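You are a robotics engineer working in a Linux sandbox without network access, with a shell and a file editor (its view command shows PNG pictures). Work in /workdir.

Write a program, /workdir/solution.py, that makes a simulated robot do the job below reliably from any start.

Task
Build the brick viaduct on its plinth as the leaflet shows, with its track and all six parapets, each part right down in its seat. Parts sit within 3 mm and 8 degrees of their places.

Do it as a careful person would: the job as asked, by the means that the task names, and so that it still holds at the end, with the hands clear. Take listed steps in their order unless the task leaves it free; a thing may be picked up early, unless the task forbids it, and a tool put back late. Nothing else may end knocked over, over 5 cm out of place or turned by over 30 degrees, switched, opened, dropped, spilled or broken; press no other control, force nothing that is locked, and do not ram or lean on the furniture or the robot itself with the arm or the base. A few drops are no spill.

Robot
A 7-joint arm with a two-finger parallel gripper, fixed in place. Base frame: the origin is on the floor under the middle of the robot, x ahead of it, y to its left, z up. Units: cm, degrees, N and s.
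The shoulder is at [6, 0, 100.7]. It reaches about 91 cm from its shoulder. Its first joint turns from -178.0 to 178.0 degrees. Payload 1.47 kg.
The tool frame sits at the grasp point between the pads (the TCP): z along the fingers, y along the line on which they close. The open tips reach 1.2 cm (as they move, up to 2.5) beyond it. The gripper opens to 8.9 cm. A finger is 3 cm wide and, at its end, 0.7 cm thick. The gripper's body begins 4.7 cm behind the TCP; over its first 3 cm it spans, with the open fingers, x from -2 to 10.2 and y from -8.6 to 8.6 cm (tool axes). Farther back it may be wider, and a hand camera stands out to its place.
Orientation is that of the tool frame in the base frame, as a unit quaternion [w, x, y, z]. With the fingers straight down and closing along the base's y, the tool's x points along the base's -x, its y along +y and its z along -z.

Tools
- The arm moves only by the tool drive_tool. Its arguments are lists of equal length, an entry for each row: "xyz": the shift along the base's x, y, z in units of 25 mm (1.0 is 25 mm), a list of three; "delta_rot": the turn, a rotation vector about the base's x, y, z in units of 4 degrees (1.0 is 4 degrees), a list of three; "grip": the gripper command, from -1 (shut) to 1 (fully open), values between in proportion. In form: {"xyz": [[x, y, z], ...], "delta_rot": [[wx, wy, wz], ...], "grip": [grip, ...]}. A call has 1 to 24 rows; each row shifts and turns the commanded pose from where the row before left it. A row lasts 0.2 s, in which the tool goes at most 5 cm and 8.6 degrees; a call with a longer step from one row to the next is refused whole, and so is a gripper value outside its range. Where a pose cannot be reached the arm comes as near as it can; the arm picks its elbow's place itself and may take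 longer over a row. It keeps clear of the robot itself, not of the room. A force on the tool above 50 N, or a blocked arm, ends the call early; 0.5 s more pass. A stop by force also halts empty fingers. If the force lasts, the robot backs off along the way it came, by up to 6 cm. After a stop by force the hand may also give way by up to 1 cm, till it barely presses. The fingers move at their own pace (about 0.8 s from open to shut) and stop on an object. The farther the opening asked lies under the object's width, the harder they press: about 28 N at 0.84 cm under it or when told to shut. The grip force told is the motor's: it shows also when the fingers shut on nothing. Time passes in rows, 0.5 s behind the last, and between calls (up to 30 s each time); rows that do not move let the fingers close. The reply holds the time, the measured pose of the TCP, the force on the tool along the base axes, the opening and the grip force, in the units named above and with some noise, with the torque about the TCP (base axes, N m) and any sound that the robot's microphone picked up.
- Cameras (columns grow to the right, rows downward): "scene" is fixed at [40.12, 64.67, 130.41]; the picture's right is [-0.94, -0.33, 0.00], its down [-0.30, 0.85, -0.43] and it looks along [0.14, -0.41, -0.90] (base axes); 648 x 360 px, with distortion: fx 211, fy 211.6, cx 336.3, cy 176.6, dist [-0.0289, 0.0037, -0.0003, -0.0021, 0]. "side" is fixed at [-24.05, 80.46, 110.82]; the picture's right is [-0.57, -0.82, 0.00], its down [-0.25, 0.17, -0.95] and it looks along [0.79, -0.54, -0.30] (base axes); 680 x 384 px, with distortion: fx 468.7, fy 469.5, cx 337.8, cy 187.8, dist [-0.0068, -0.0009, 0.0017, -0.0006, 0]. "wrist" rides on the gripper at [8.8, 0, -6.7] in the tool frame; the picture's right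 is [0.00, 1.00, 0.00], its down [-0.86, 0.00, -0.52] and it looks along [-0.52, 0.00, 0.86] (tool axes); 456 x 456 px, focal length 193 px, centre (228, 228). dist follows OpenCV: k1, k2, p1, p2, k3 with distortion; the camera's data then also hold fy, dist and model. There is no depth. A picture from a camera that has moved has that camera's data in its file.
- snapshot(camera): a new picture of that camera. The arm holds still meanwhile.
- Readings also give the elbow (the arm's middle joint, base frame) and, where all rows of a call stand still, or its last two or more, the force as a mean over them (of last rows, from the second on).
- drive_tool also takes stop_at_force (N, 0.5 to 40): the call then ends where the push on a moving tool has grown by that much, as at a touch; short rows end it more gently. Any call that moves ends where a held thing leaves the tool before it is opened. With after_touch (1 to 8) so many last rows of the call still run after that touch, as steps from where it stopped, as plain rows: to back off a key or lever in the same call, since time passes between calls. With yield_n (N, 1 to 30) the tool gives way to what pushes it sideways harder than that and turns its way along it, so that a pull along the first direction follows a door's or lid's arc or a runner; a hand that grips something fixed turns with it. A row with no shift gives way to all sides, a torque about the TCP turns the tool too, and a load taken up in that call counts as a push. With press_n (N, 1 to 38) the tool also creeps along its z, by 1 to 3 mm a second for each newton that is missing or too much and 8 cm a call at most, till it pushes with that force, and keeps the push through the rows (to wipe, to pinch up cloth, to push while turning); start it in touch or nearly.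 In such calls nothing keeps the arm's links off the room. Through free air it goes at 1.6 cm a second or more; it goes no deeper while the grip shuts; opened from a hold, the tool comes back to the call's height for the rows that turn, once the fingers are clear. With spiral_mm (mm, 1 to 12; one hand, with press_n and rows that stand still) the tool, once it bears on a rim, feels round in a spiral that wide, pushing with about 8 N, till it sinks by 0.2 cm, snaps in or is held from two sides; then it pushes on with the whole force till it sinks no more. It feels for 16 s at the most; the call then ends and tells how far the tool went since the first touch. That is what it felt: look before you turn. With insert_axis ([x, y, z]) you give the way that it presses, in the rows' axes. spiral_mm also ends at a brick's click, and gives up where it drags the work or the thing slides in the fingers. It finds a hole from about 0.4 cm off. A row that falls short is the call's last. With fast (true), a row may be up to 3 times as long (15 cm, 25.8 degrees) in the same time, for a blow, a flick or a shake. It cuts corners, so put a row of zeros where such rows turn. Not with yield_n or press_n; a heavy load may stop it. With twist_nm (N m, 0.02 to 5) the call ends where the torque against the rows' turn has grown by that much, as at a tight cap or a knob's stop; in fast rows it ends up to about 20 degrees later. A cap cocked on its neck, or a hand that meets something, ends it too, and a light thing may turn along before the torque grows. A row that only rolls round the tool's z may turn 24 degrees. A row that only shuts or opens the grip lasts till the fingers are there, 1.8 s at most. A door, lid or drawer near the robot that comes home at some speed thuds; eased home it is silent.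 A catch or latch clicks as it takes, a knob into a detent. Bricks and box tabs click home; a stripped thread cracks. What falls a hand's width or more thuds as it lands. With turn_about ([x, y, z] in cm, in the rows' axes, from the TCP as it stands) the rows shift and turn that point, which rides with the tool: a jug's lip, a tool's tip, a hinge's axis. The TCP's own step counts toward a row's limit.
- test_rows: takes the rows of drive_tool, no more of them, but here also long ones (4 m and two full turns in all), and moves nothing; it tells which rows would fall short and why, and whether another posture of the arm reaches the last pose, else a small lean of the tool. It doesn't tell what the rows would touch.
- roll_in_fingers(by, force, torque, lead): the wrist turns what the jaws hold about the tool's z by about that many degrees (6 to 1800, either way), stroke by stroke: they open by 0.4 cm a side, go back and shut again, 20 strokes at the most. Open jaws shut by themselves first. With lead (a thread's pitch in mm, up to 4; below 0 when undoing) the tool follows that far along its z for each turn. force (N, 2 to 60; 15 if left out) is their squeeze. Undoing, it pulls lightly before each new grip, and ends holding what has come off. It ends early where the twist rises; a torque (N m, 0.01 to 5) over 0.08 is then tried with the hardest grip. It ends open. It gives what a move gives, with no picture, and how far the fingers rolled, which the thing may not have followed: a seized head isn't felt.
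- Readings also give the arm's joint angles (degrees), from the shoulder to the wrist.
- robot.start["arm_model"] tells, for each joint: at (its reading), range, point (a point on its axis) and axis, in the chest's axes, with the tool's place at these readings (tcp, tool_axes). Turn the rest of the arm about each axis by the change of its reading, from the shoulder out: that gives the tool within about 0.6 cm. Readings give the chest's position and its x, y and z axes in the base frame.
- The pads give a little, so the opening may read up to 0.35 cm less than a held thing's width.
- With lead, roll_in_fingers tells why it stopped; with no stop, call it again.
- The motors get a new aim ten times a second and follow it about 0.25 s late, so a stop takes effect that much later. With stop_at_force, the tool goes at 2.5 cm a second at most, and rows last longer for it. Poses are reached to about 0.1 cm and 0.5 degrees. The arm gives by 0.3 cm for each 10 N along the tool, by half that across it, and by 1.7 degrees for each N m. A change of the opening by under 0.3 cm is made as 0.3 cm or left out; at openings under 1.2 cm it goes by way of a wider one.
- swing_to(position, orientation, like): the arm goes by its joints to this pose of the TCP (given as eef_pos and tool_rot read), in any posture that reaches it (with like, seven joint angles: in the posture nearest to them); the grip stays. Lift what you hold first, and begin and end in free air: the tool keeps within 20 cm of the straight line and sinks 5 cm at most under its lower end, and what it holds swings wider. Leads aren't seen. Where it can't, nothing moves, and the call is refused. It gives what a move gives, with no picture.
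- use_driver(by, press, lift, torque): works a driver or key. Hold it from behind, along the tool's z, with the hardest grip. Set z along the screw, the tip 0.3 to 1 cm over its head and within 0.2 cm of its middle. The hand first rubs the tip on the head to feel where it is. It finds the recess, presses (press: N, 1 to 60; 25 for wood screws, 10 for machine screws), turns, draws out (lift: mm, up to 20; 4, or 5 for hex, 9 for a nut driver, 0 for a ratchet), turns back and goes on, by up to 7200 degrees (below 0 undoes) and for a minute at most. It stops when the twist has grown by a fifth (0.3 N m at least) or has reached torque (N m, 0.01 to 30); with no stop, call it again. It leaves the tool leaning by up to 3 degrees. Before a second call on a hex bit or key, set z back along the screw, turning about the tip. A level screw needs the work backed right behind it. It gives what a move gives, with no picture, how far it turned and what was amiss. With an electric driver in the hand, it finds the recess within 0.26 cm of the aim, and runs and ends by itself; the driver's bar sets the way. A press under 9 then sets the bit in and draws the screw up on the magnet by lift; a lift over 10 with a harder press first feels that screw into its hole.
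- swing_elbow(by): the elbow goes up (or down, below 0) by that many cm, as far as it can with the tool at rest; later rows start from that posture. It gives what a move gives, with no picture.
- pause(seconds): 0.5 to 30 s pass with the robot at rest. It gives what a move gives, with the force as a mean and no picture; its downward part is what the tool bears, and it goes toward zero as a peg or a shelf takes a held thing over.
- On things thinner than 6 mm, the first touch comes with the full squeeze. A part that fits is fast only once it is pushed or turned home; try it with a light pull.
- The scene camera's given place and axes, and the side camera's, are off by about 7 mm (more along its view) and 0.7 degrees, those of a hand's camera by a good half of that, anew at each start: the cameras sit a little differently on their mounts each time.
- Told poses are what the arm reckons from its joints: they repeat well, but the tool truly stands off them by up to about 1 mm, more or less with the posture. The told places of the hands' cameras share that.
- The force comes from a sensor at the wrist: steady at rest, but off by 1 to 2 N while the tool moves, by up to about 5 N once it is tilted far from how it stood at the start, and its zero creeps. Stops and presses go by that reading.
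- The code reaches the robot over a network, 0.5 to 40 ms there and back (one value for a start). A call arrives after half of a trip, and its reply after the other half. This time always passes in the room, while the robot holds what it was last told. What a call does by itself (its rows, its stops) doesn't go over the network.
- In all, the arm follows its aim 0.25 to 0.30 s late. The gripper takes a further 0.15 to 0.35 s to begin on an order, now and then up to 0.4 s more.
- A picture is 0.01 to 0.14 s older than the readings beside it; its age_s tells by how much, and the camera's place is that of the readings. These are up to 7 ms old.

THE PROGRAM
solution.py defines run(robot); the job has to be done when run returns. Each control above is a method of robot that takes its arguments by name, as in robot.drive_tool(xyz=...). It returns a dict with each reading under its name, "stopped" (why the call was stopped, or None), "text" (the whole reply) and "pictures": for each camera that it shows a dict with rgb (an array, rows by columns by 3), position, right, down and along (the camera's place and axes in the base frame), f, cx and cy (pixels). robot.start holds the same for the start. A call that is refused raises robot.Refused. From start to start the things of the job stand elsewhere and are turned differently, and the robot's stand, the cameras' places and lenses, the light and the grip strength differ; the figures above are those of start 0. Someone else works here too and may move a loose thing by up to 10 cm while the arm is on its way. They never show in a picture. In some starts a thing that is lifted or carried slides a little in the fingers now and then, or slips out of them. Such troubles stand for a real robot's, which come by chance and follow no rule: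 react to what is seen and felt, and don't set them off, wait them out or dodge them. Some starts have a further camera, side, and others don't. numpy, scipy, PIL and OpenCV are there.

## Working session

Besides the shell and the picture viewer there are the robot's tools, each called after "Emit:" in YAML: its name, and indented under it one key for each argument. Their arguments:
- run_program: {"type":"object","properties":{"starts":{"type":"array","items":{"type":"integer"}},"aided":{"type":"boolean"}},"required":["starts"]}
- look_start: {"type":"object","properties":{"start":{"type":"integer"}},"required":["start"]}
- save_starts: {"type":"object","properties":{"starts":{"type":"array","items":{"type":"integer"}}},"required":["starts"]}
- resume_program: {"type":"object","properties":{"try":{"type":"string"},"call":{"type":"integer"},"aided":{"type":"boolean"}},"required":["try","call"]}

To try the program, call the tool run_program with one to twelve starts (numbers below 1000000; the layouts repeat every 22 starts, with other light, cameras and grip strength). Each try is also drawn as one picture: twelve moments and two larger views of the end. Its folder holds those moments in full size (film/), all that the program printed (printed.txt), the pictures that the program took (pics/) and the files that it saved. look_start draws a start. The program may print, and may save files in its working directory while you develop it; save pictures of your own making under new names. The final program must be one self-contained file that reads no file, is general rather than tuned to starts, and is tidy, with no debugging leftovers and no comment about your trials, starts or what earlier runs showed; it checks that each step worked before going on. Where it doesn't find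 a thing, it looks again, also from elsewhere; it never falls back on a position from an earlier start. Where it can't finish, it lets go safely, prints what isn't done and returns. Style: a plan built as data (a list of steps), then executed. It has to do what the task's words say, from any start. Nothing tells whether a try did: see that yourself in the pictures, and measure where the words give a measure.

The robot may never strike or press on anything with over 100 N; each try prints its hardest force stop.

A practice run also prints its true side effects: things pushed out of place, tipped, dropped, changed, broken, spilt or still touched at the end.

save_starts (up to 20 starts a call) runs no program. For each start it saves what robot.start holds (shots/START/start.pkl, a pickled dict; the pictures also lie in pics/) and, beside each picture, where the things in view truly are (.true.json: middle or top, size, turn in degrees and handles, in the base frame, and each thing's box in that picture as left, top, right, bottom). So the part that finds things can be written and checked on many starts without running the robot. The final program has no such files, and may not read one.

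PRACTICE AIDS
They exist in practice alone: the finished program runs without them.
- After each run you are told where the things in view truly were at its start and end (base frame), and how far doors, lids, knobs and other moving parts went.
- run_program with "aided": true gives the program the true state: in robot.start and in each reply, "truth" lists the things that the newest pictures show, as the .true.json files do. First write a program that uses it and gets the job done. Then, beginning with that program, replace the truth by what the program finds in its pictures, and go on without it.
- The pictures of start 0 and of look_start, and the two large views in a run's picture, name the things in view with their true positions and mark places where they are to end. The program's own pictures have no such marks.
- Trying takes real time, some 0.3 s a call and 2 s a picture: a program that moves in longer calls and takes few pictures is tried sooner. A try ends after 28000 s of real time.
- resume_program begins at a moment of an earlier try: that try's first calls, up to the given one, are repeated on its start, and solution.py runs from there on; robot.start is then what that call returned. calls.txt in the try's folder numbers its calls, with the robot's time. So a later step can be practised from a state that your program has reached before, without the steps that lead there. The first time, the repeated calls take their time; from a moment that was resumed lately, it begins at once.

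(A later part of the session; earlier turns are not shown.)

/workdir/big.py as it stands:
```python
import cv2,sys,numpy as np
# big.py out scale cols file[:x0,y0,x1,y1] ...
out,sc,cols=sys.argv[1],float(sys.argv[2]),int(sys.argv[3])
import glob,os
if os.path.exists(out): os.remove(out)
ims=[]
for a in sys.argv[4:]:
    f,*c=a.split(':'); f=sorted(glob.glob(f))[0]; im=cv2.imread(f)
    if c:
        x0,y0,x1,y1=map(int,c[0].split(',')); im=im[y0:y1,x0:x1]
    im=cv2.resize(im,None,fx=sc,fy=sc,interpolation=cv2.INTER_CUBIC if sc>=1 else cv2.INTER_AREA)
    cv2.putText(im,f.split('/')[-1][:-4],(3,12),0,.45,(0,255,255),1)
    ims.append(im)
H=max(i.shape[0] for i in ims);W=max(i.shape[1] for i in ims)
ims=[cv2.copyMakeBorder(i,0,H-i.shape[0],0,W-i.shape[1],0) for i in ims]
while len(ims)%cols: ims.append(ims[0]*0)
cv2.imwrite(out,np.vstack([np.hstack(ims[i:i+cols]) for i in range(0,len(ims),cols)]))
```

Emit:
run_program:
  starts: [4,5,7,9,11,12,13,15,17,18,19,20]
  aided: true

```text
start 4: the program ran to its end; ended at 34 s after 35 calls; force stops 0; side effects: none; picture: runs/012_start4/film.png
truly, at the start (base frame, cm): viaduct abutment middle [23.5, 50.9, 81.6], turned 43.0 degrees; viaduct pier middle [37.5, 46.5, 80.6], turned -46.0 degrees; viaduct track middle [35.4, 19.8, 76.3], turned -45.0 degrees; viaduct abutment middle [33.5, 39.1, 81.6], turned -83.0 degrees; viaduct pier middle [31.6, 48.0, 80.6], turned -63.0 degrees; viaduct track middle [47.4, 7.8, 76.3], turned -45.0 degrees; viaduct arch middle [75.0, 11.3, 77.6], turned -45.0 degrees; deck slab middle [11.9, 46.7, 75.4], turned 41.0 degrees; parapet wall middle [58.4, -5.4, 76.4], turned -45.0 degrees; parapet wall middle [80.7, -10.8, 74.8], turned 42.0 degrees; viaduct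 arch middle [85.6, -0.7, 77.0], turned -25.0 degrees; deck slab middle [17.9, 39.2, 75.8], turned -32.0 degrees; parapet wall middle [61.2, -2.5, 76.4], turned -45.0 degrees; parapet wall middle [72.3, -21.0, 74.3], turned 177.0 degrees; viaduct arch middle [73.2, 1.1, 77.6], turned -45.0 degrees; deck slab middle [26.9, 30.4, 75.8], turned 45.0 degrees
truly, at the end (base frame, cm): viaduct abutment middle [23.5, 50.9, 81.6], turned 43.0 degrees; viaduct pier middle [37.5, 46.5, 80.6], turned -46.0 degrees; viaduct track middle [35.4, 19.8, 76.3], turned -45.0 degrees; viaduct abutment middle [33.5, 39.1, 81.6], turned -83.0 degrees; viaduct pier middle [31.6, 48.0, 80.6], turned -63.0 degrees; viaduct track middle [47.4, 7.8, 76.3], turned -45.0 degrees; viaduct arch middle [75.0, 11.3, 77.6], turned -45.0 degrees; deck slab middle [11.9, 46.7, 75.4], turned 41.0 degrees; parapet wall middle [58.4, -5.4, 76.4], turned -45.0 degrees; parapet wall middle [80.7, -10.8, 74.8], turned 42.0 degrees; viaduct arch middle [85.6, -0.7, 77.0], turned -25.0 degrees; deck slab middle [17.9, 39.2, 75.8], turned -32.0 degrees; parapet wall middle [61.2, -2.5, 76.4], turned -45.0 degrees; parapet wall middle [72.3, -21.0, 74.3], turned 177.0 degrees; viaduct arch middle [73.2, 1.1, 77.6], turned -45.0 degrees; deck slab middle [26.9, 30.4, 75.8], turned 45.0 degrees
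none A -22 -16
[25.39701008796692, 12.210983037948608] 38.61016583442688 14:44:08

start 5: the program ran to its end; ended at 36 s after 35 calls; force stops 0; side effects: none; picture: runs/012_start5/film.png
truly, at the start (base frame, cm): viaduct abutment middle [36.2, 33.9, 81.6], turned -76.0 degrees; viaduct pier middle [29.4, 43.8, 80.6], turned -60.0 degrees; viaduct track middle [38.9, 16.3, 76.3], turned -45.0 degrees; viaduct abutment middle [38.9, 47.4, 81.6], turned -45.0 degrees; viaduct pier middle [35.1, 52.7, 80.6], turned -131.0 degrees; viaduct track middle [50.9, 4.2, 76.3], turned -45.0 degrees; viaduct arch middle [78.5, 7.8, 77.6], turned -45.0 degrees; deck slab middle [15.8, 37.7, 75.8], turned -150.0 degrees; parapet wall middle [61.9, -8.9, 76.4], turned -45.0 degrees; parapet wall middle [70.3, -17.3, 76.4], turned -45.0 degrees; viaduct arch middle [83.6, -17.1, 76.4], turned -119.0 degrees; deck slab middle [24.4, 32.9, 75.8], turned 45.0 degrees; parapet wall middle [64.8, -6.1, 76.4], turned -45.0 degrees; parapet wall middle [85.6, -6.8, 76.0], turned -80.0 degrees; viaduct arch middle [76.7, -2.5, 77.6], turned -45.0 degrees; deck slab middle [30.4, 26.9, 75.8], turned 45.0 degrees
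truly, at the end (base frame, cm): viaduct abutment middle [36.2, 33.9, 81.6], turned -76.0 degrees; viaduct pier middle [29.4, 43.8, 80.6], turned -60.0 degrees; viaduct track middle [38.9, 16.3, 76.3], turned -45.0 degrees; viaduct abutment middle [38.9, 47.4, 81.6], turned -45.0 degrees; viaduct pier middle [35.1, 52.7, 80.6], turned -131.0 degrees; viaduct track middle [50.9, 4.2, 76.3], turned -45.0 degrees; viaduct arch middle [78.5, 7.8, 77.6], turned -45.0 degrees; deck slab middle [15.8, 37.7, 75.8], turned -150.0 degrees; parapet wall middle [61.9, -8.9, 76.4], turned -45.0 degrees; parapet wall middle [70.3, -17.3, 76.4], turned -45.0 degrees; viaduct arch middle [83.6, -17.1, 76.4], turned -119.0 degrees; deck slab middle [24.4, 32.9, 75.8], turned 45.0 degrees; parapet wall middle [64.8, -6.1, 76.4], turned -45.0 degrees; parapet wall middle [85.6, -6.8, 76.0], turned -80.0 degrees; viaduct arch middle [76.7, -2.5, 77.6], turned -45.0 degrees; deck slab middle [30.4, 26.9, 75.8], turned 45.0 degrees
none A -22 -16
[26.43701982498169, 12.956033945083618] 40.84172058105469 14:44:11

start 7: the program ran to its end; ended at 35 s after 37 calls; force stops 0; side effects: none; picture: runs/012_start7/film.png
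truly, at the start (base frame, cm): viaduct abutment middle [22.6, 70.7, 81.6], turned -45.0 degrees; viaduct pier middle [15.0, 62.9, 80.6], turned 144.0 degrees; viaduct track middle [28.3, 33.9, 76.3], turned -45.0 degrees; viaduct abutment middle [29.0, 53.1, 81.6], turned 142.0 degrees; viaduct pier middle [25.0, 64.0, 80.6], turned 158.0 degrees; viaduct track middle [40.3, 21.9, 76.3], turned -45.0 degrees; viaduct arch middle [67.9, 25.5, 77.6], turned -45.0 degrees; deck slab middle [6.2, 56.1, 75.8], turned -94.0 degrees; parapet wall middle [51.3, 8.8, 76.4], turned -45.0 degrees; parapet wall middle [67.6, -3.8, 74.8], turned 18.0 degrees; viaduct arch middle [85.6, 14.6, 76.4], turned 62.0 degrees; deck slab middle [13.8, 50.6, 75.8], turned 45.0 degrees; parapet wall middle [54.2, 11.6, 76.4], turned -45.0 degrees; parapet wall middle [62.5, 3.3, 76.4], turned -45.0 degrees; viaduct arch middle [60.1, 20.2, 77.6], turned 45.0 degrees; deck slab middle [19.8, 44.5, 75.8], turned 45.0 degrees
truly, at the end (base frame, cm): viaduct abutment middle [22.6, 70.7, 81.6], turned -45.0 degrees; viaduct pier middle [15.0, 62.9, 80.6], turned 144.0 degrees; viaduct track middle [28.3, 33.9, 76.3], turned -45.0 degrees; viaduct abutment middle [29.0, 53.1, 81.6], turned 142.0 degrees; viaduct pier middle [25.0, 64.0, 80.6], turned 158.0 degrees; viaduct track middle [40.3, 21.9, 76.3], turned -45.0 degrees; viaduct arch middle [67.9, 25.5, 77.6], turned -45.0 degrees; deck slab middle [6.2, 56.1, 75.8], turned -94.0 degrees; parapet wall middle [51.3, 8.8, 76.4], turned -45.0 degrees; parapet wall middle [67.6, -3.8, 74.8], turned 18.0 degrees; viaduct arch middle [85.6, 14.6, 76.4], turned 62.0 degrees; deck slab middle [13.8, 50.6, 75.8], turned 45.0 degrees;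 parapet wall middle [54.2, 11.6, 76.4], turned -45.0 degrees; parapet wall middle [62.5, 3.3, 76.4], turned -45.0 degrees; viaduct arch middle [60.1, 20.2, 77.6], turned 45.0 degrees; deck slab middle [19.8, 44.5, 75.8], turned 45.0 degrees
[23.911503076553345, 12.59005069732666] 37.31656813621521 14:45:23

start 9: the program ran to its end; ended at 36 s after 35 calls; force stops 0; side effects: none; picture: runs/012_start9/film.png
truly, at the start (base frame, cm): viaduct abutment middle [29.7, 56.6, 81.6], turned -45.0 degrees; viaduct pier middle [16.6, 52.7, 79.4], turned -24.0 degrees; viaduct track middle [35.4, 19.8, 76.3], turned -45.0 degrees; viaduct abutment middle [32.8, 38.8, 81.6], turned 41.0 degrees; viaduct pier middle [41.3, 46.7, 80.6], turned 40.0 degrees; viaduct track middle [47.4, 7.8, 76.3], turned -45.0 degrees; viaduct arch middle [68.5, 7.8, 77.6], turned 55.0 degrees; deck slab middle [10.2, 39.3, 75.8], turned 56.0 degrees; parapet wall middle [58.4, -5.4, 76.4], turned -45.0 degrees; parapet wall middle [81.7, -9.9, 74.8], turned 63.0 degrees; viaduct arch middle [87.3, -1.5, 77.0], turned -4.0 degrees; deck slab middle [28.4, 45.3, 75.8], turned 51.0 degrees; parapet wall middle [61.2, -2.5, 76.4], turned -45.0 degrees; parapet wall middle [69.6, -10.9, 76.4], turned -45.0 degrees; viaduct arch middle [73.2, 1.1, 77.6], turned -45.0 degrees; deck slab middle [26.9, 30.4, 75.8], turned 45.0 degrees
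truly, at the end (base frame, cm): viaduct abutment middle [29.7, 56.6, 81.6], turned -45.0 degrees; viaduct pier middle [16.6, 52.7, 79.4], turned -24.0 degrees; viaduct track middle [35.4, 19.8, 76.3], turned -45.0 degrees; viaduct abutment middle [32.8, 38.8, 81.6], turned 41.0 degrees; viaduct pier middle [41.3, 46.7, 80.6], turned 40.0 degrees; viaduct track middle [47.4, 7.8, 76.3], turned -45.0 degrees; viaduct arch middle [68.5, 7.8, 77.6], turned 55.0 degrees; deck slab middle [10.2, 39.3, 75.8], turned 56.0 degrees; parapet wall middle [58.4, -5.4, 76.4], turned -45.0 degrees; parapet wall middle [81.7, -9.9, 74.8], turned 63.0 degrees; viaduct arch middle [87.3, -1.5, 77.0], turned -4.0 degrees; deck slab middle [28.4, 45.3, 75.8], turned 51.0 degrees; parapet wall middle [61.2, -2.5, 76.4], turned -45.0 degrees; parapet wall middle [69.6, -10.9, 76.4], turned -45.0 degrees; viaduct arch middle [73.2, 1.1, 77.6], turned -45.0 degrees; deck slab middle [26.9, 30.4, 75.8], turned 45.0 degrees
none A -22 -16
[28.33675503730774, 13.263422012329102] 42.6555860042572 14:44:11

start 11: the program ran to its end; ended at 34 s after 37 calls; force stops 0; side effects: none; picture: runs/012_start11/film.png
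truly, at the start (base frame, cm): viaduct abutment middle [24.8, 59.4, 81.6], turned 110.0 degrees; viaduct pier middle [11.8, 59.2, 80.6], turned -138.0 degrees; viaduct track middle [21.2, 33.9, 76.3], turned -45.0 degrees; viaduct abutment middle [21.2, 65.1, 81.6], turned -45.0 degrees; viaduct pier middle [15.1, 72.2, 80.6], turned -45.0 degrees; viaduct track middle [33.2, 21.9, 76.3], turned -45.0 degrees; viaduct arch middle [60.8, 25.5, 77.6], turned -45.0 degrees; deck slab middle [0.4, 59.8, 75.8], turned 29.0 degrees; parapet wall middle [53.2, 8.8, 76.0], turned -47.0 degrees; parapet wall middle [52.6, 0.4, 76.4], turned -45.0 degrees; viaduct arch middle [69.1, 14.9, 77.6], turned 128.0 degrees; deck slab middle [6.7, 50.6, 75.8], turned 45.0 degrees; parapet wall middle [68.9, 4.1, 74.8], turned 90.0 degrees; parapet wall middle [55.4, 3.3, 76.4], turned -45.0 degrees; viaduct arch middle [53.0, 19.4, 77.6], turned -32.0 degrees; deck slab middle [19.2, 54.2, 75.8], turned -47.0 degrees
truly, at the end (base frame, cm): viaduct abutment middle [24.8, 59.4, 81.6], turned 110.0 degrees; viaduct pier middle [11.8, 59.2, 80.6], turned -138.0 degrees; viaduct track middle [21.2, 33.9, 76.3], turned -45.0 degrees; viaduct abutment middle [21.2, 65.1, 81.6], turned -45.0 degrees; viaduct pier middle [15.1, 72.2, 80.6], turned -45.0 degrees; viaduct track middle [33.2, 21.9, 76.3], turned -45.0 degrees; viaduct arch middle [60.8, 25.5, 77.6], turned -45.0 degrees; deck slab middle [0.4, 59.8, 75.8], turned 29.0 degrees; parapet wall middle [53.2, 8.8, 76.0], turned -47.0 degrees; parapet wall middle [52.6, 0.4, 76.4], turned -45.0 degrees; viaduct arch middle [69.1, 14.9, 77.6], turned 128.0 degrees; deck slab middle [6.7, 50.6, 75.8], turned 45.0 degrees;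 parapet wall middle [68.9, 4.1, 74.8], turned 90.0 degrees; parapet wall middle [55.4, 3.3, 76.4], turned -45.0 degrees; viaduct arch middle [53.0, 19.4, 77.6], turned -32.0 degrees; deck slab middle [19.2, 54.2, 75.8], turned -47.0 degrees
[23.405675411224365, 11.684619665145874] 35.949912786483765 14:45:22

start 12: the program ran to its end; ended at 37 s after 35 calls; force stops 0; side effects: none; picture: runs/012_start12/film.png
truly, at the start (base frame, cm): viaduct abutment middle [39.0, 37.9, 81.6], turned -54.0 degrees; viaduct pier middle [32.5, 44.7, 80.6], turned -137.0 degrees; viaduct track middle [38.9, 16.3, 76.3], turned -45.0 degrees; viaduct abutment middle [38.9, 47.4, 81.6], turned -45.0 degrees; viaduct pier middle [45.5, 43.2, 80.6], turned -140.0 degrees; viaduct track middle [50.9, 4.2, 76.3], turned -45.0 degrees; viaduct arch middle [78.5, 7.8, 77.6], turned -45.0 degrees; deck slab middle [28.8, 50.7, 75.8], turned -139.0 degrees; parapet wall middle [61.9, -8.9, 76.4], turned -45.0 degrees; parapet wall middle [70.3, -17.3, 76.4], turned -45.0 degrees; viaduct arch middle [84.2, -2.2, 77.6], turned 130.0 degrees; deck slab middle [24.4, 32.9, 75.8], turned 45.0 degrees; parapet wall middle [64.8, -6.1, 76.4], turned -45.0 degrees; parapet wall middle [84.0, -14.5, 74.3], turned 64.0 degrees; viaduct arch middle [71.5, 3.2, 77.6], turned 106.0 degrees; deck slab middle [30.4, 26.9, 75.8], turned 45.0 degrees
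truly, at the end (base frame, cm): viaduct abutment middle [39.0, 37.9, 81.6], turned -54.0 degrees; viaduct pier middle [32.5, 44.7, 80.6], turned -137.0 degrees; viaduct track middle [38.9, 16.3, 76.3], turned -45.0 degrees; viaduct abutment middle [38.9, 47.4, 81.6], turned -45.0 degrees; viaduct pier middle [45.5, 43.2, 80.6], turned -140.0 degrees; viaduct track middle [50.9, 4.2, 76.3], turned -45.0 degrees; viaduct arch middle [78.5, 7.8, 77.6], turned -45.0 degrees; deck slab middle [28.8, 50.7, 75.8], turned -139.0 degrees; parapet wall middle [61.9, -8.9, 76.4], turned -45.0 degrees; parapet wall middle [70.3, -17.3, 76.4], turned -45.0 degrees; viaduct arch middle [84.2, -2.2, 77.6], turned 130.0 degrees; deck slab middle [24.4, 32.9, 75.8], turned 45.0 degrees; parapet wall middle [64.8, -6.1, 76.4], turned -45.0 degrees; parapet wall middle [84.0, -14.5, 74.3], turned 64.0 degrees; viaduct arch middle [71.5, 3.2, 77.6], turned 106.0 degrees; deck slab middle [30.4, 26.9, 75.8], turned 45.0 degrees
none A -22 -16
[26.951874494552612, 11.195063352584839] 39.678317070007324 14:45:26

start 13: the program ran to its end; ended at 33 s after 35 calls; force stops 0; side effects: none; picture: runs/012_start13/film.png
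truly, at the start (base frame, cm): viaduct abutment middle [24.0, 49.6, 81.6], turned -135.0 degrees; viaduct pier middle [17.3, 47.6, 80.6], turned -95.0 degrees; viaduct track middle [35.4, 19.8, 76.3], turned -45.0 degrees; viaduct abutment middle [37.8, 45.5, 81.6], turned 44.0 degrees; viaduct pier middle [31.7, 40.7, 80.6], turned 121.0 degrees; viaduct track middle [47.4, 7.8, 76.3], turned -45.0 degrees; viaduct arch middle [75.0, 11.3, 77.6], turned -45.0 degrees; deck slab middle [10.0, 42.6, 75.8], turned 130.0 degrees; parapet wall middle [58.4, -5.4, 76.4], turned -45.0 degrees; parapet wall middle [66.8, -13.7, 76.4], turned -45.0 degrees; viaduct arch middle [84.4, -1.7, 77.6], turned 37.0 degrees; deck slab middle [20.9, 36.4, 75.8], turned 45.0 degrees; parapet wall middle [74.9, 0.5, 76.0], turned -54.0 degrees; parapet wall middle [75.9, -15.5, 75.1], turned 123.0 degrees; viaduct arch middle [67.5, 6.4, 77.6], turned 59.0 degrees; deck slab middle [26.9, 30.4, 75.8], turned 45.0 degrees
truly, at the end (base frame, cm): viaduct abutment middle [24.0, 49.6, 81.6], turned -135.0 degrees; viaduct pier middle [17.3, 47.6, 80.6], turned -95.0 degrees; viaduct track middle [35.4, 19.8, 76.3], turned -45.0 degrees; viaduct abutment middle [37.8, 45.5, 81.6], turned 44.0 degrees; viaduct pier middle [31.7, 40.7, 80.6], turned 121.0 degrees; viaduct track middle [47.4, 7.8, 76.3], turned -45.0 degrees; viaduct arch middle [75.0, 11.3, 77.6], turned -45.0 degrees; deck slab middle [10.0, 42.6, 75.8], turned 130.0 degrees; parapet wall middle [58.4, -5.4, 76.4], turned -45.0 degrees; parapet wall middle [66.8, -13.7, 76.4], turned -45.0 degrees; viaduct arch middle [84.4, -1.7, 77.6], turned 37.0 degrees; deck slab middle [20.9, 36.4, 75.8], turned 45.0 degrees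; parapet wall middle [74.9, 0.5, 76.0], turned -54.0 degrees; parapet wall middle [75.9, -15.5, 75.1], turned 123.0 degrees; viaduct arch middle [67.5, 6.4, 77.6], turned 59.0 degrees; deck slab middle [26.9, 30.4, 75.8], turned 45.0 degrees
none A -22 -16
[23.724156856536865, 11.355492115020752] 35.99889659881592 14:44:52

start 15: the program ran to its end; ended at 36 s after 35 calls; force stops 0; side effects: none; picture: runs/012_start15/film.png
truly, at the start (base frame, cm): viaduct abutment middle [28.8, 44.7, 81.6], turned -54.0 degrees; viaduct pier middle [16.0, 54.6, 75.0], turned -26.0 degrees; viaduct track middle [38.9, 16.3, 76.3], turned -45.0 degrees; viaduct abutment middle [33.5, 50.0, 81.6], turned 144.0 degrees; viaduct pier middle [41.5, 40.7, 80.6], turned 48.0 degrees; viaduct track middle [50.9, 4.2, 76.3], turned -45.0 degrees; viaduct arch middle [78.5, 7.8, 77.6], turned -45.0 degrees; deck slab middle [12.0, 37.1, 75.8], turned -65.0 degrees; parapet wall middle [61.9, -8.9, 76.4], turned -45.0 degrees; parapet wall middle [70.3, -17.3, 76.4], turned -45.0 degrees; viaduct arch middle [86.6, -0.4, 77.6], turned -45.0 degrees; deck slab middle [24.4, 32.9, 75.8], turned 45.0 degrees; parapet wall middle [78.6, -21.8, 74.8], turned 33.0 degrees; parapet wall middle [82.5, -8.8, 76.0], turned 73.0 degrees; viaduct arch middle [74.2, 2.3, 77.6], turned -53.0 degrees; deck slab middle [30.4, 26.9, 75.8], turned 45.0 degrees
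truly, at the end (base frame, cm): viaduct abutment middle [28.8, 44.7, 81.6], turned -54.0 degrees; viaduct pier middle [16.0, 54.6, 75.0], turned -26.0 degrees; viaduct track middle [38.9, 16.3, 76.3], turned -45.0 degrees; viaduct abutment middle [33.5, 50.0, 81.6], turned 144.0 degrees; viaduct pier middle [41.5, 40.7, 80.6], turned 48.0 degrees; viaduct track middle [50.9, 4.2, 76.3], turned -45.0 degrees; viaduct arch middle [78.5, 7.8, 77.6], turned -45.0 degrees; deck slab middle [12.0, 37.1, 75.8], turned -65.0 degrees; parapet wall middle [61.9, -8.9, 76.4], turned -45.0 degrees; parapet wall middle [70.3, -17.3, 76.4], turned -45.0 degrees; viaduct arch middle [86.6, -0.4, 77.6], turned -45.0 degrees; deck slab middle [24.4, 32.9, 75.8], turned 45.0 degrees; parapet wall middle [78.6, -21.8, 74.8], turned 33.0 degrees; parapet wall middle [82.5, -8.8, 76.0], turned 73.0 degrees; viaduct arch middle [74.2, 2.3, 77.6], turned -53.0 degrees; deck slab middle [30.4, 26.9, 75.8], turned 45.0 degrees
none A -22 -16
[24.751276969909668, 11.971334218978882] 37.972997426986694 14:45:24

start 17: the program ran to its end; ended at 36 s after 37 calls; force stops 0; side effects: none; picture: runs/012_start17/film.png
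truly, at the start (base frame, cm): viaduct abutment middle [25.0, 62.3, 81.6], turned -143.0 degrees; viaduct pier middle [23.6, 54.3, 80.6], turned 37.0 degrees; viaduct track middle [31.8, 23.3, 76.3], turned -45.0 degrees; viaduct abutment middle [31.5, 45.8, 81.6], turned -97.0 degrees; viaduct pier middle [19.1, 50.6, 80.6], turned -29.0 degrees; viaduct track middle [43.8, 11.3, 76.3], turned -45.0 degrees; viaduct arch middle [71.4, 14.8, 77.6], turned -45.0 degrees; deck slab middle [6.7, 43.9, 75.8], turned -33.0 degrees; parapet wall middle [71.9, -0.5, 76.2], turned 48.0 degrees; parapet wall middle [63.2, -10.2, 76.4], turned -45.0 degrees; viaduct arch middle [86.3, 3.9, 77.0], turned -51.0 degrees; deck slab middle [14.3, 36.1, 75.8], turned -147.0 degrees; parapet wall middle [57.7, 1.0, 76.4], turned -45.0 degrees; parapet wall middle [66.0, -7.4, 76.4], turned -45.0 degrees; viaduct arch middle [78.9, -4.9, 77.0], turned 159.0 degrees; deck slab middle [23.3, 33.9, 75.8], turned 45.0 degrees
truly, at the end (base frame, cm): viaduct abutment middle [25.0, 62.3, 81.6], turned -143.0 degrees; viaduct pier middle [23.6, 54.3, 80.6], turned 37.0 degrees; viaduct track middle [31.8, 23.3, 76.3], turned -45.0 degrees; viaduct abutment middle [31.5, 45.8, 81.6], turned -97.0 degrees; viaduct pier middle [19.1, 50.6, 80.6], turned -29.0 degrees; viaduct track middle [43.8, 11.3, 76.3], turned -45.0 degrees; viaduct arch middle [71.4, 14.8, 77.6], turned -45.0 degrees; deck slab middle [6.7, 43.9, 75.8], turned -33.0 degrees; parapet wall middle [71.9, -0.5, 76.2], turned 48.0 degrees; parapet wall middle [63.2, -10.2, 76.4], turned -45.0 degrees; viaduct arch middle [86.3, 3.9, 77.0], turned -51.0 degrees; deck slab middle [14.3, 36.1, 75.8], turned -147.0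 degrees; parapet wall middle [57.7, 1.0, 76.4], turned -45.0 degrees; parapet wall middle [66.0, -7.4, 76.4], turned -45.0 degrees; viaduct arch middle [78.9, -4.9, 77.0], turned 159.0 degrees; deck slab middle [23.3, 33.9, 75.8], turned 45.0 degrees
[27.58915901184082, 13.34980034828186] 42.38653302192688 14:44:13

start 18: the program ran to its end; ended at 35 s after 37 calls; force stops 0; side effects: none; picture: runs/012_start18/film.png
truly, at the start (base frame, cm): viaduct abutment middle [14.6, 50.9, 81.6], turned 47.0 degrees; viaduct pier middle [20.7, 52.7, 80.6], turned 43.0 degrees; viaduct track middle [21.2, 33.9, 76.3], turned -45.0 degrees; viaduct abutment middle [21.2, 65.1, 81.6], turned -45.0 degrees; viaduct pier middle [2.0, 59.3, 80.6], turned -153.0 degrees; viaduct track middle [33.2, 21.9, 76.3], turned -45.0 degrees; viaduct arch middle [60.8, 25.5, 77.6], turned -45.0 degrees; deck slab middle [-4.7, 55.5, 75.8], turned -35.0 degrees; parapet wall middle [44.3, 8.8, 76.4], turned -45.0 degrees; parapet wall middle [63.9, 10.8, 76.0], turned -141.0 degrees; viaduct arch middle [68.9, 17.3, 77.6], turned -45.0 degrees; deck slab middle [12.0, 61.7, 75.8], turned 32.0 degrees; parapet wall middle [70.1, 4.5, 74.3], turned 17.0 degrees; parapet wall middle [55.4, 3.3, 76.4], turned -45.0 degrees; viaduct arch middle [51.5, 15.8, 77.6], turned -144.0 degrees; deck slab middle [9.1, 40.4, 75.8], turned 59.0 degrees
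truly, at the end (base frame, cm): viaduct abutment middle [14.6, 50.9, 81.6], turned 47.0 degrees; viaduct pier middle [20.7, 52.7, 80.6], turned 43.0 degrees; viaduct track middle [21.2, 33.9, 76.3], turned -45.0 degrees; viaduct abutment middle [21.2, 65.1, 81.6], turned -45.0 degrees; viaduct pier middle [2.0, 59.3, 80.6], turned -153.0 degrees; viaduct track middle [33.2, 21.9, 76.3], turned -45.0 degrees; viaduct arch middle [60.8, 25.5, 77.6], turned -45.0 degrees; deck slab middle [-4.7, 55.5, 75.8], turned -35.0 degrees; parapet wall middle [44.3, 8.8, 76.4], turned -45.0 degrees; parapet wall middle [63.9, 10.8, 76.0], turned -141.0 degrees; viaduct arch middle [68.9, 17.3, 77.6], turned -45.0 degrees; deck slab middle [12.0, 61.7, 75.8], turned 32.0 degrees; parapet wall middle [70.1, 4.5, 74.3], turned 17.0 degrees; parapet wall middle [55.4, 3.3, 76.4], turned -45.0 degrees; viaduct arch middle [51.5, 15.8, 77.6], turned -144.0 degrees; deck slab middle [9.1, 40.4, 75.8], turned 59.0 degrees
[24.689173698425293, 12.640122890472412] 38.30097794532776 14:44:53

start 19: the program ran to its end; ended at 36 s after 37 calls; force stops 0; side effects: none; picture: runs/012_start19/film.png
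truly, at the start (base frame, cm): viaduct abutment middle [29.4, 57.8, 81.6], turned -103.0 degrees; viaduct pier middle [15.4, 51.8, 79.4], turned -26.0 degrees; viaduct track middle [42.4, 26.9, 76.3], turned -45.0 degrees; viaduct abutment middle [42.1, 58.6, 81.6], turned 55.0 degrees; viaduct pier middle [39.4, 50.7, 80.6], turned 135.0 degrees; viaduct track middle [54.4, 14.8, 76.3], turned -45.0 degrees; viaduct arch middle [82.0, 18.4, 77.6], turned -45.0 degrees; deck slab middle [21.9, 49.5, 75.8], turned 45.0 degrees; parapet wall middle [89.6, -3.1, 74.9], turned 99.0 degrees; parapet wall middle [73.8, -6.6, 76.4], turned -45.0 degrees; viaduct arch middle [89.5, 7.5, 77.6], turned 90.0 degrees; deck slab middle [27.9, 43.5, 75.8], turned 45.0 degrees; parapet wall middle [68.3, 4.5, 76.4], turned -45.0 degrees; parapet wall middle [76.7, -3.8, 76.4], turned -45.0 degrees; viaduct arch middle [74.2, 12.9, 77.6], turned 5.0 degrees; deck slab middle [34.4, 36.6, 75.8], turned 70.0 degrees
truly, at the end (base frame, cm): viaduct abutment middle [29.4, 57.8, 81.6], turned -103.0 degrees; viaduct pier middle [15.4, 51.8, 79.4], turned -26.0 degrees; viaduct track middle [42.4, 26.9, 76.3], turned -45.0 degrees; viaduct abutment middle [42.1, 58.6, 81.6], turned 55.0 degrees; viaduct pier middle [39.4, 50.7, 80.6], turned 135.0 degrees; viaduct track middle [54.4, 14.8, 76.3], turned -45.0 degrees; viaduct arch middle [82.0, 18.4, 77.6], turned -45.0 degrees; deck slab middle [21.9, 49.5, 75.8], turned 45.0 degrees; parapet wall middle [89.6, -3.1, 74.9], turned 99.0 degrees; parapet wall middle [73.8, -6.6, 76.4], turned -45.0 degrees; viaduct arch middle [89.5, 7.5, 77.6], turned 90.0 degrees; deck slab middle [27.9, 43.5, 75.8], turned 45.0 degrees; parapet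 wall middle [68.3, 4.5, 76.4], turned -45.0 degrees; parapet wall middle [76.7, -3.8, 76.4], turned -45.0 degrees; viaduct arch middle [74.2, 12.9, 77.6], turned 5.0 degrees; deck slab middle [34.4, 36.6, 75.8], turned 70.0 degrees
[25.206138134002686, 12.253000974655151] 39.19694900512695 14:44:56

start 20: the program ran to its end; ended at 35 s after 37 calls; force stops 0; side effects: none; picture: runs/012_start20/film.png
truly, at the start (base frame, cm): viaduct abutment middle [26.2, 60.1, 81.6], turned -45.0 degrees; viaduct pier middle [13.3, 45.3, 80.6], turned -39.0 degrees; viaduct track middle [31.8, 23.3, 76.3], turned -45.0 degrees; viaduct abutment middle [6.7, 45.8, 81.6], turned -31.0 degrees; viaduct pier middle [9.8, 53.4, 79.4], turned -66.0 degrees; viaduct track middle [43.8, 11.3, 76.3], turned -45.0 degrees; viaduct arch middle [71.4, 14.8, 77.6], turned -45.0 degrees; deck slab middle [27.3, 44.5, 75.8], turned 107.0 degrees; parapet wall middle [72.8, -13.6, 74.8], turned -107.0 degrees; parapet wall middle [63.2, -10.2, 76.4], turned -45.0 degrees; viaduct arch middle [87.1, 5.4, 76.4], turned 75.0 degrees; deck slab middle [17.3, 40.0, 75.8], turned 45.0 degrees; parapet wall middle [57.7, 1.0, 76.4], turned -45.0 degrees; parapet wall middle [68.0, -6.3, 76.0], turned 126.0 degrees; viaduct arch middle [69.7, 4.6, 77.6], turned -45.0 degrees; deck slab middle [22.1, 32.2, 75.8], turned 51.0 degrees
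truly, at the end (base frame, cm): viaduct abutment middle [26.2, 60.1, 81.6], turned -45.0 degrees; viaduct pier middle [13.3, 45.3, 80.6], turned -39.0 degrees; viaduct track middle [31.8, 23.3, 76.3], turned -45.0 degrees; viaduct abutment middle [6.7, 45.8, 81.6], turned -31.0 degrees; viaduct pier middle [9.8, 53.4, 79.4], turned -66.0 degrees; viaduct track middle [43.8, 11.3, 76.3], turned -45.0 degrees; viaduct arch middle [71.4, 14.8, 77.6], turned -45.0 degrees; deck slab middle [27.3, 44.5, 75.8], turned 107.0 degrees; parapet wall middle [72.8, -13.6, 74.8], turned -107.0 degrees; parapet wall middle [63.2, -10.2, 76.4], turned -45.0 degrees; viaduct arch middle [87.1, 5.4, 76.4], turned 75.0 degrees; deck slab middle [17.3, 40.0, 75.8], turned 45.0 degrees; parapet wall middle [57.7, 1.0, 76.4], turned -45.0 degrees; parapet wall middle [68.0, -6.3, 76.0], turned 126.0 degrees; viaduct arch middle [69.7, 4.6, 77.6], turned -45.0 degrees; deck slab middle [22.1, 32.2, 75.8], turned 51.0 degrees
[24.47451376914978, 11.435715675354004] 36.96097183227539 14:44:50
```

```bash
cd /workdir; tail -qn1 runs/012*/printed.txt
```

```text
[23.405675411224365, 11.684619665145874] 35.949912786483765 14:45:22
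[26.951874494552612, 11.195063352584839] 39.678317070007324 14:45:26
[23.724156856536865, 11.355492115020752] 35.99889659881592 14:44:52
[24.751276969909668, 11.971334218978882] 37.972997426986694 14:45:24
[27.58915901184082, 13.34980034828186] 42.38653302192688 14:44:13
[24.689173698425293, 12.640122890472412] 38.30097794532776 14:44:53
[25.206138134002686, 12.253000974655151] 39.19694900512695 14:44:56
[24.47451376914978, 11.435715675354004] 36.96097183227539 14:44:50
[25.39701008796692, 12.210983037948608] 38.61016583442688 14:44:08
[26.43701982498169, 12.956033945083618] 40.84172058105469 14:44:11
[23.911503076553345, 12.59005069732666] 37.31656813621521 14:45:23
[28.33675503730774, 13.263422012329102] 42.6555860042572 14:44:11
```

```bash
cd /workdir
python3 - <<'E'
import pickle,glob,cv2,numpy as np
ims=[]
for f in sorted(glob.glob('runs/01[12]_start*/log.pkl')):
    L=pickle.load(open(f,'rb')); im=L[4][2]['rgb'][:370,:,::-1].copy(); cv2.putText(im,f[14:-8],(3,14),0,.6,(0,255,255),2); ims.append(im)
cv2.imwrite('v/a.png',np.vstack([np.hstack(ims[i:i+4]) for i in range(0,16,4)]))
E
```

```text
(no output)
```

View /workdir/v/a.png

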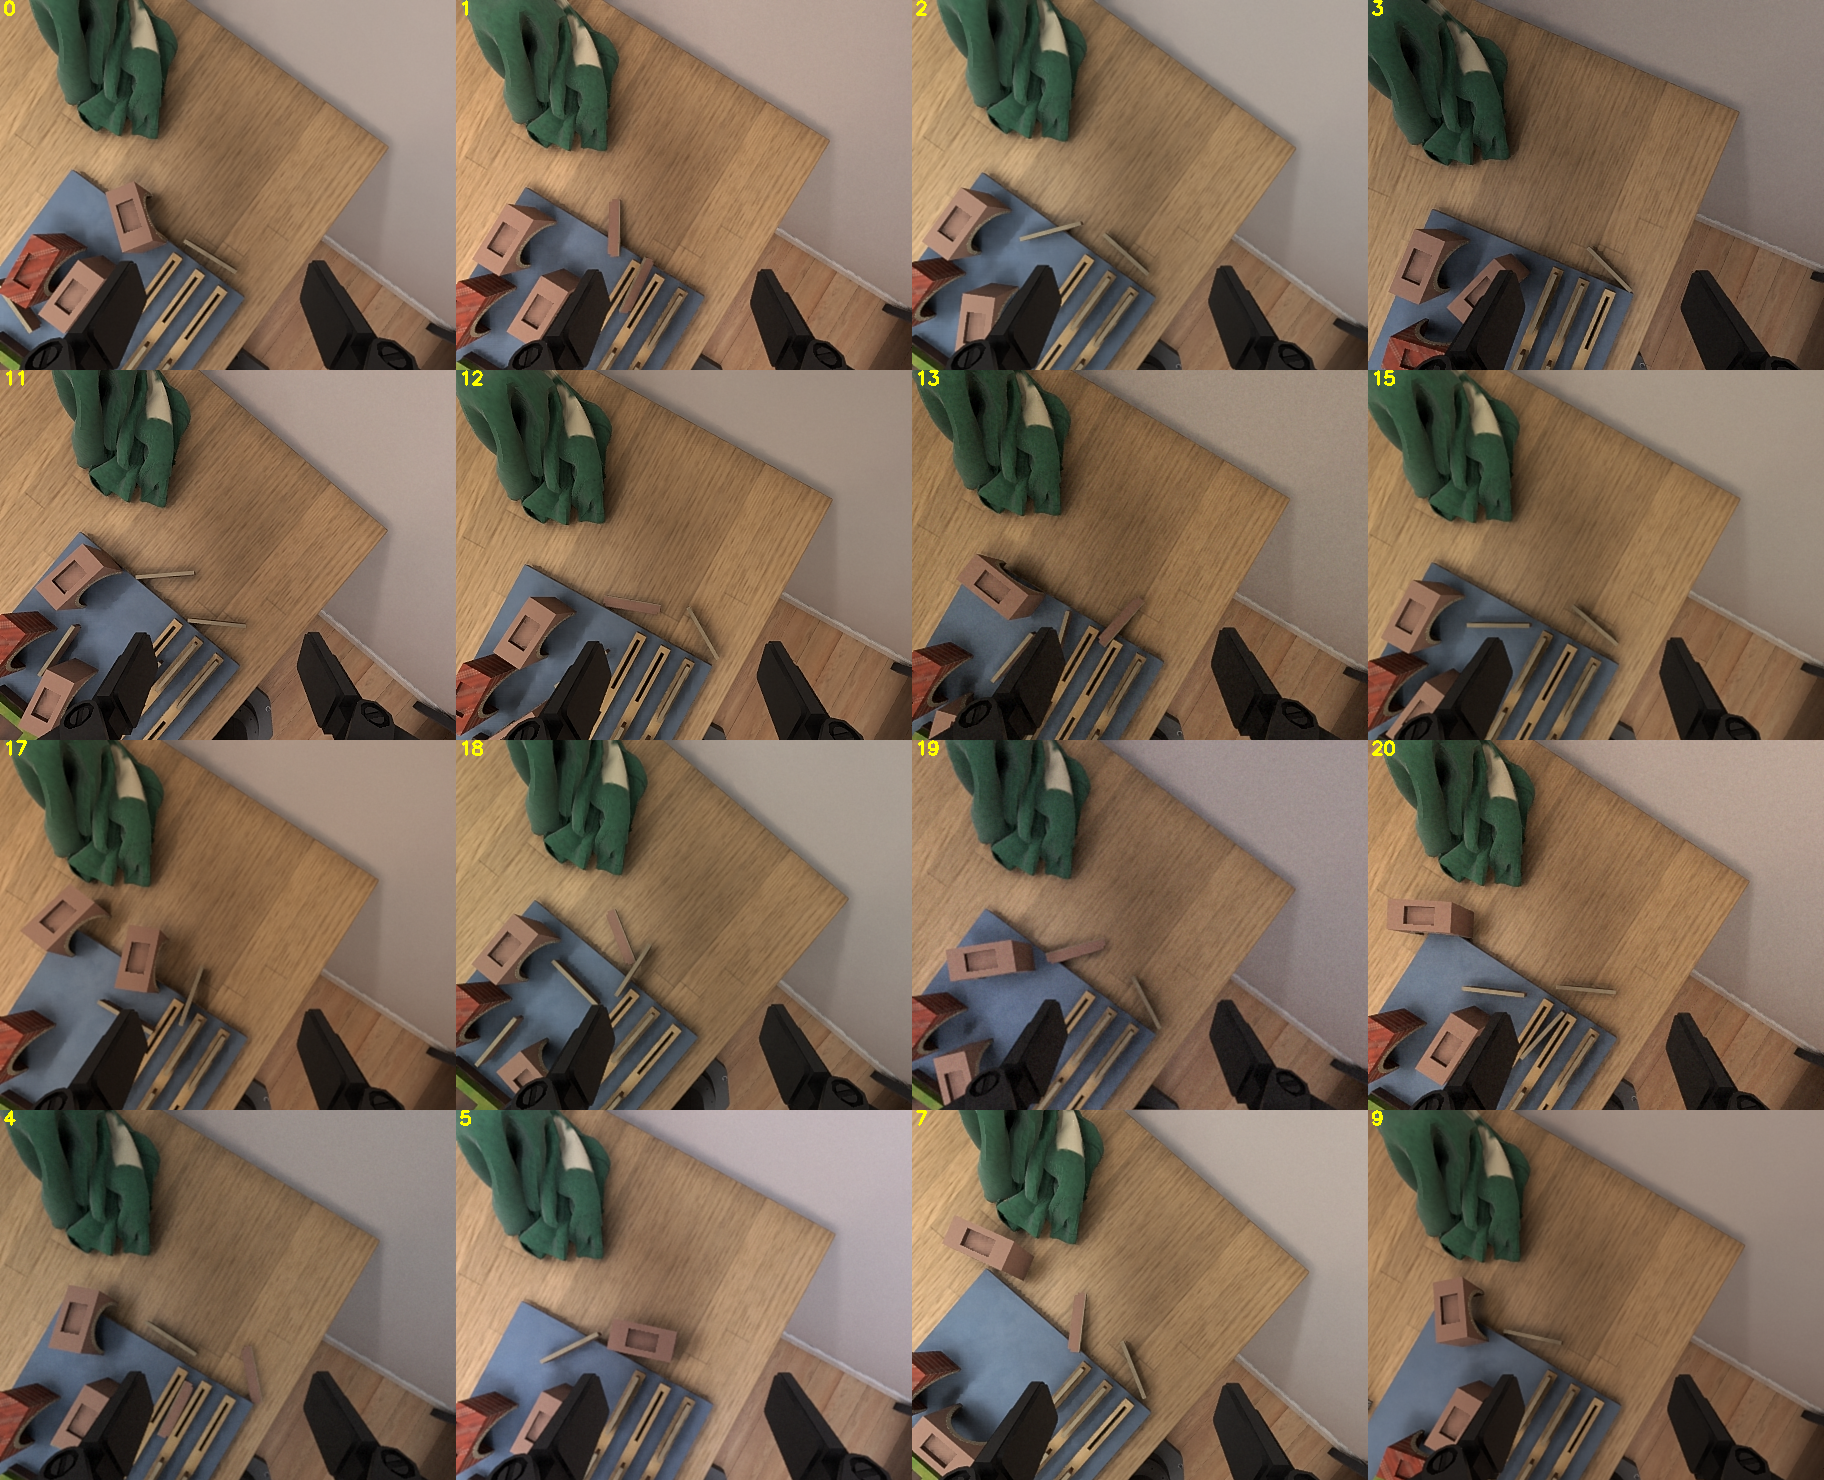

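```bash
cd /workdir; python3 - <<'E'
import pickle,glob,cv2,numpy as np
rows=[]
for s,k in ((19,3),(13,3),(4,3),(0,15)):
    L=pickle.load(open(glob.glob(f'runs/01[12]_start{s}/log.pkl')[0],'rb')); rgb=L[k][2]['rgb'][:370]
    g=np.log(cv2.GaussianBlur(rgb.astype(np.float32),(0,0),.7)+4); a=g[...,0]-g[...,1]; b=g[...,1]-g[...,2]
    cm=lambda x,lo,hi: cv2.applyColorMap(np.uint8(np.clip((x-lo)/(hi-lo),0,1)*255),cv2.COLORMAP_TURBO)
    rows.append(np.hstack([rgb[...,::-1],cm(a,-.1,.5),cm(b,-.1,.5),cm(a-b,-.35,.35)]))
cv2.imwrite('v/a.png',np.vstack(rows))
E
```

```text
(no output)
```

View /workdir/v/a.png

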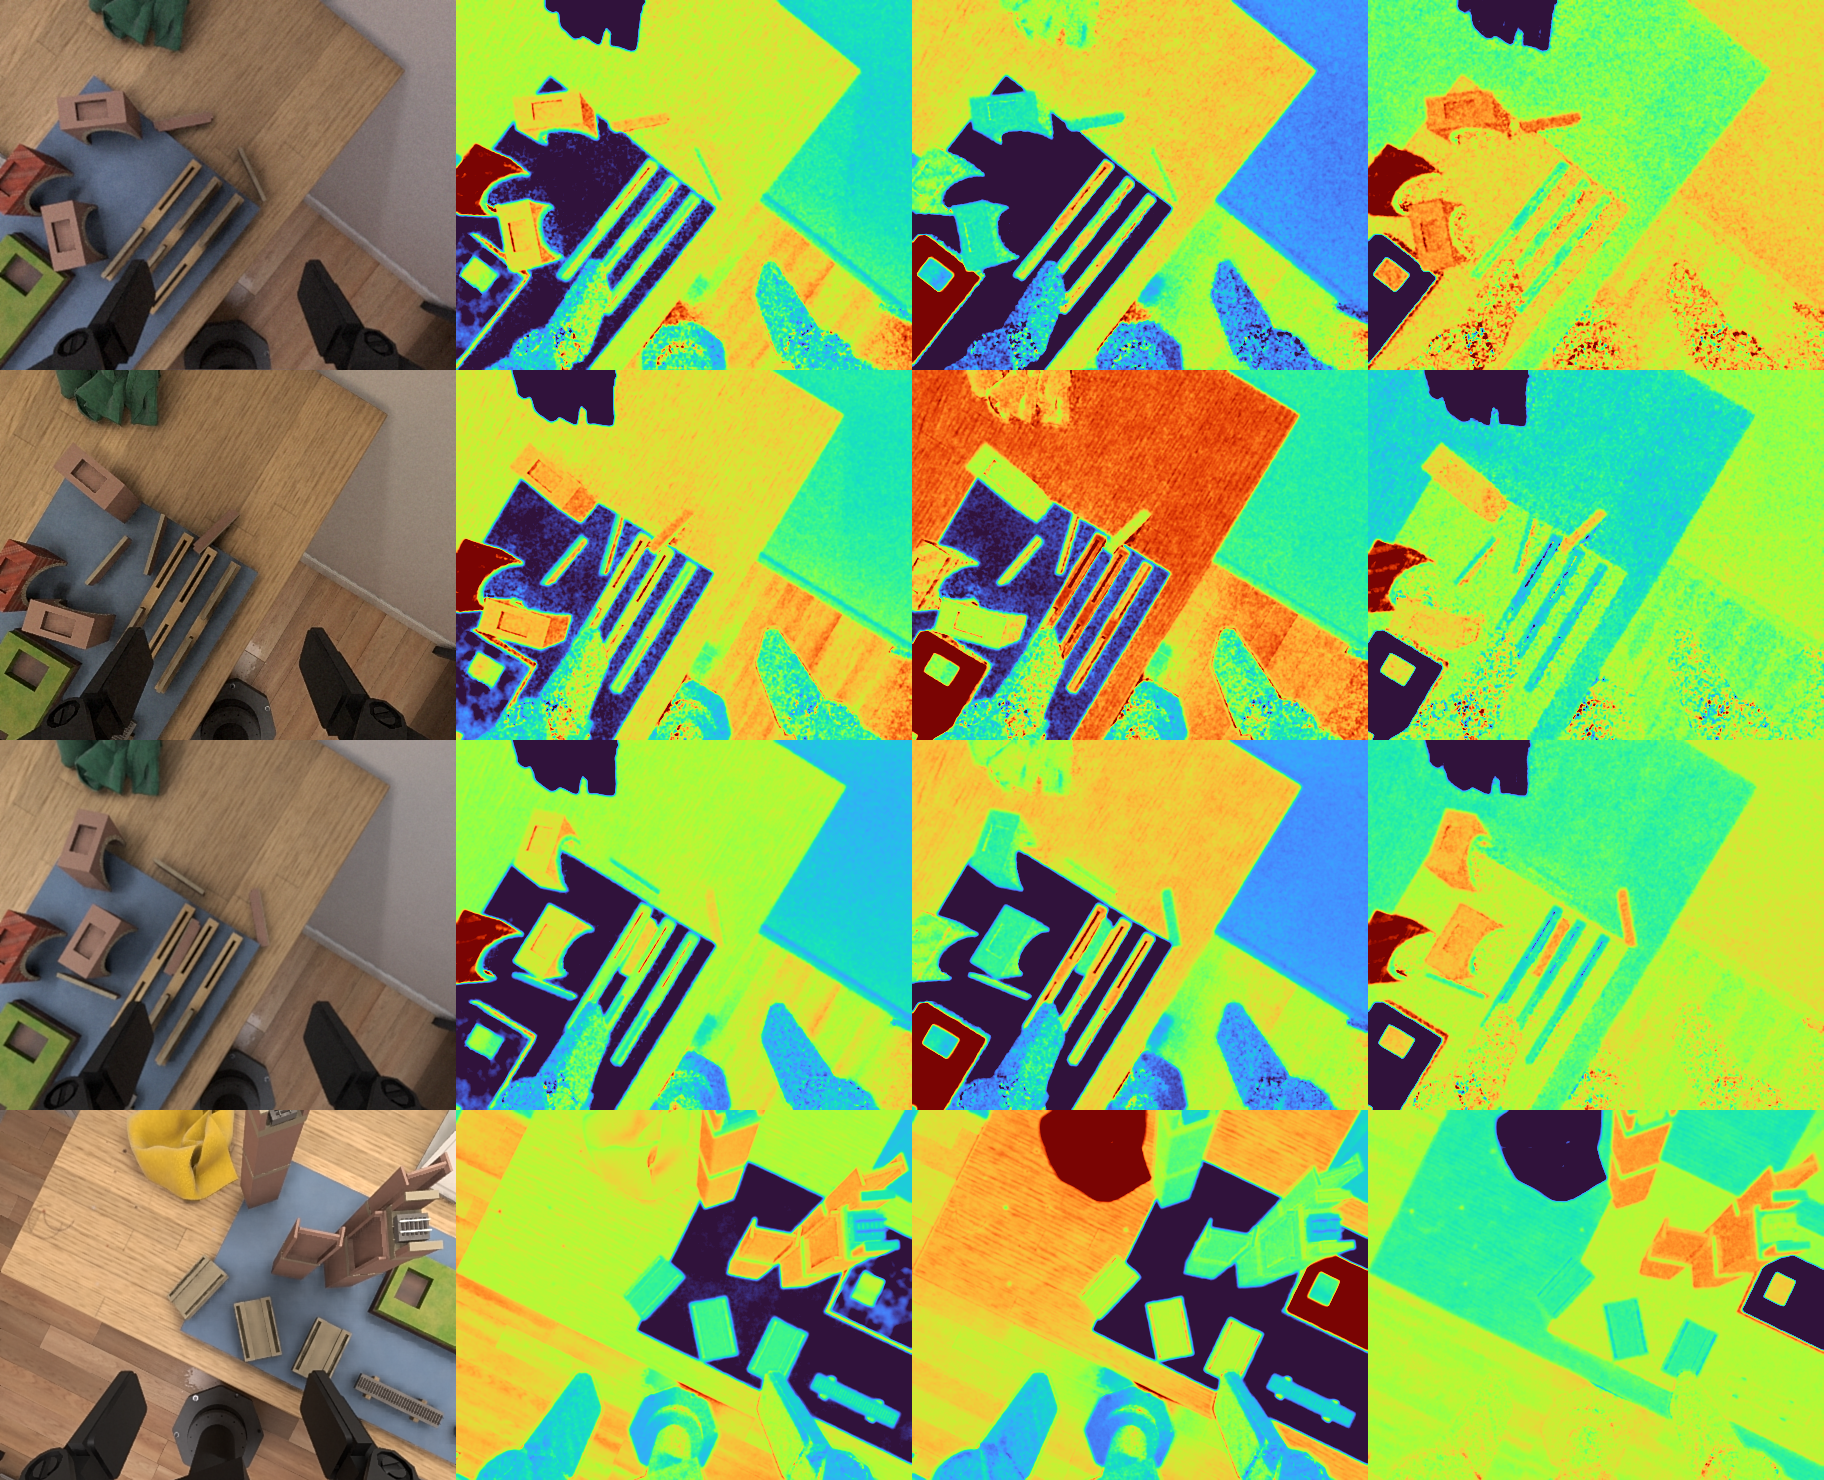

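```bash
cd /workdir; cat m2.py | head -40; python3 big.py v/a.png 1.5 3 m/22*:0,0,456,370 m/23*:0,0,456,370 m/25*:0,0,456,370 m/28*:0,0,456,370 m/16*:0,0,456,370 m/20*:0,0,456,370
```

```text
from meas import *
for i,(n,c,p,r) in enumerate(L):
    if c=='wrist':
        tool=Vs[i].told@inv(MOUNT)
        print(i,n,p['age_s'],r['eef_pos'],(tool[:3,3]-r['eef_pos']).round(2),r['wrist_force'],r['stopped'])
```

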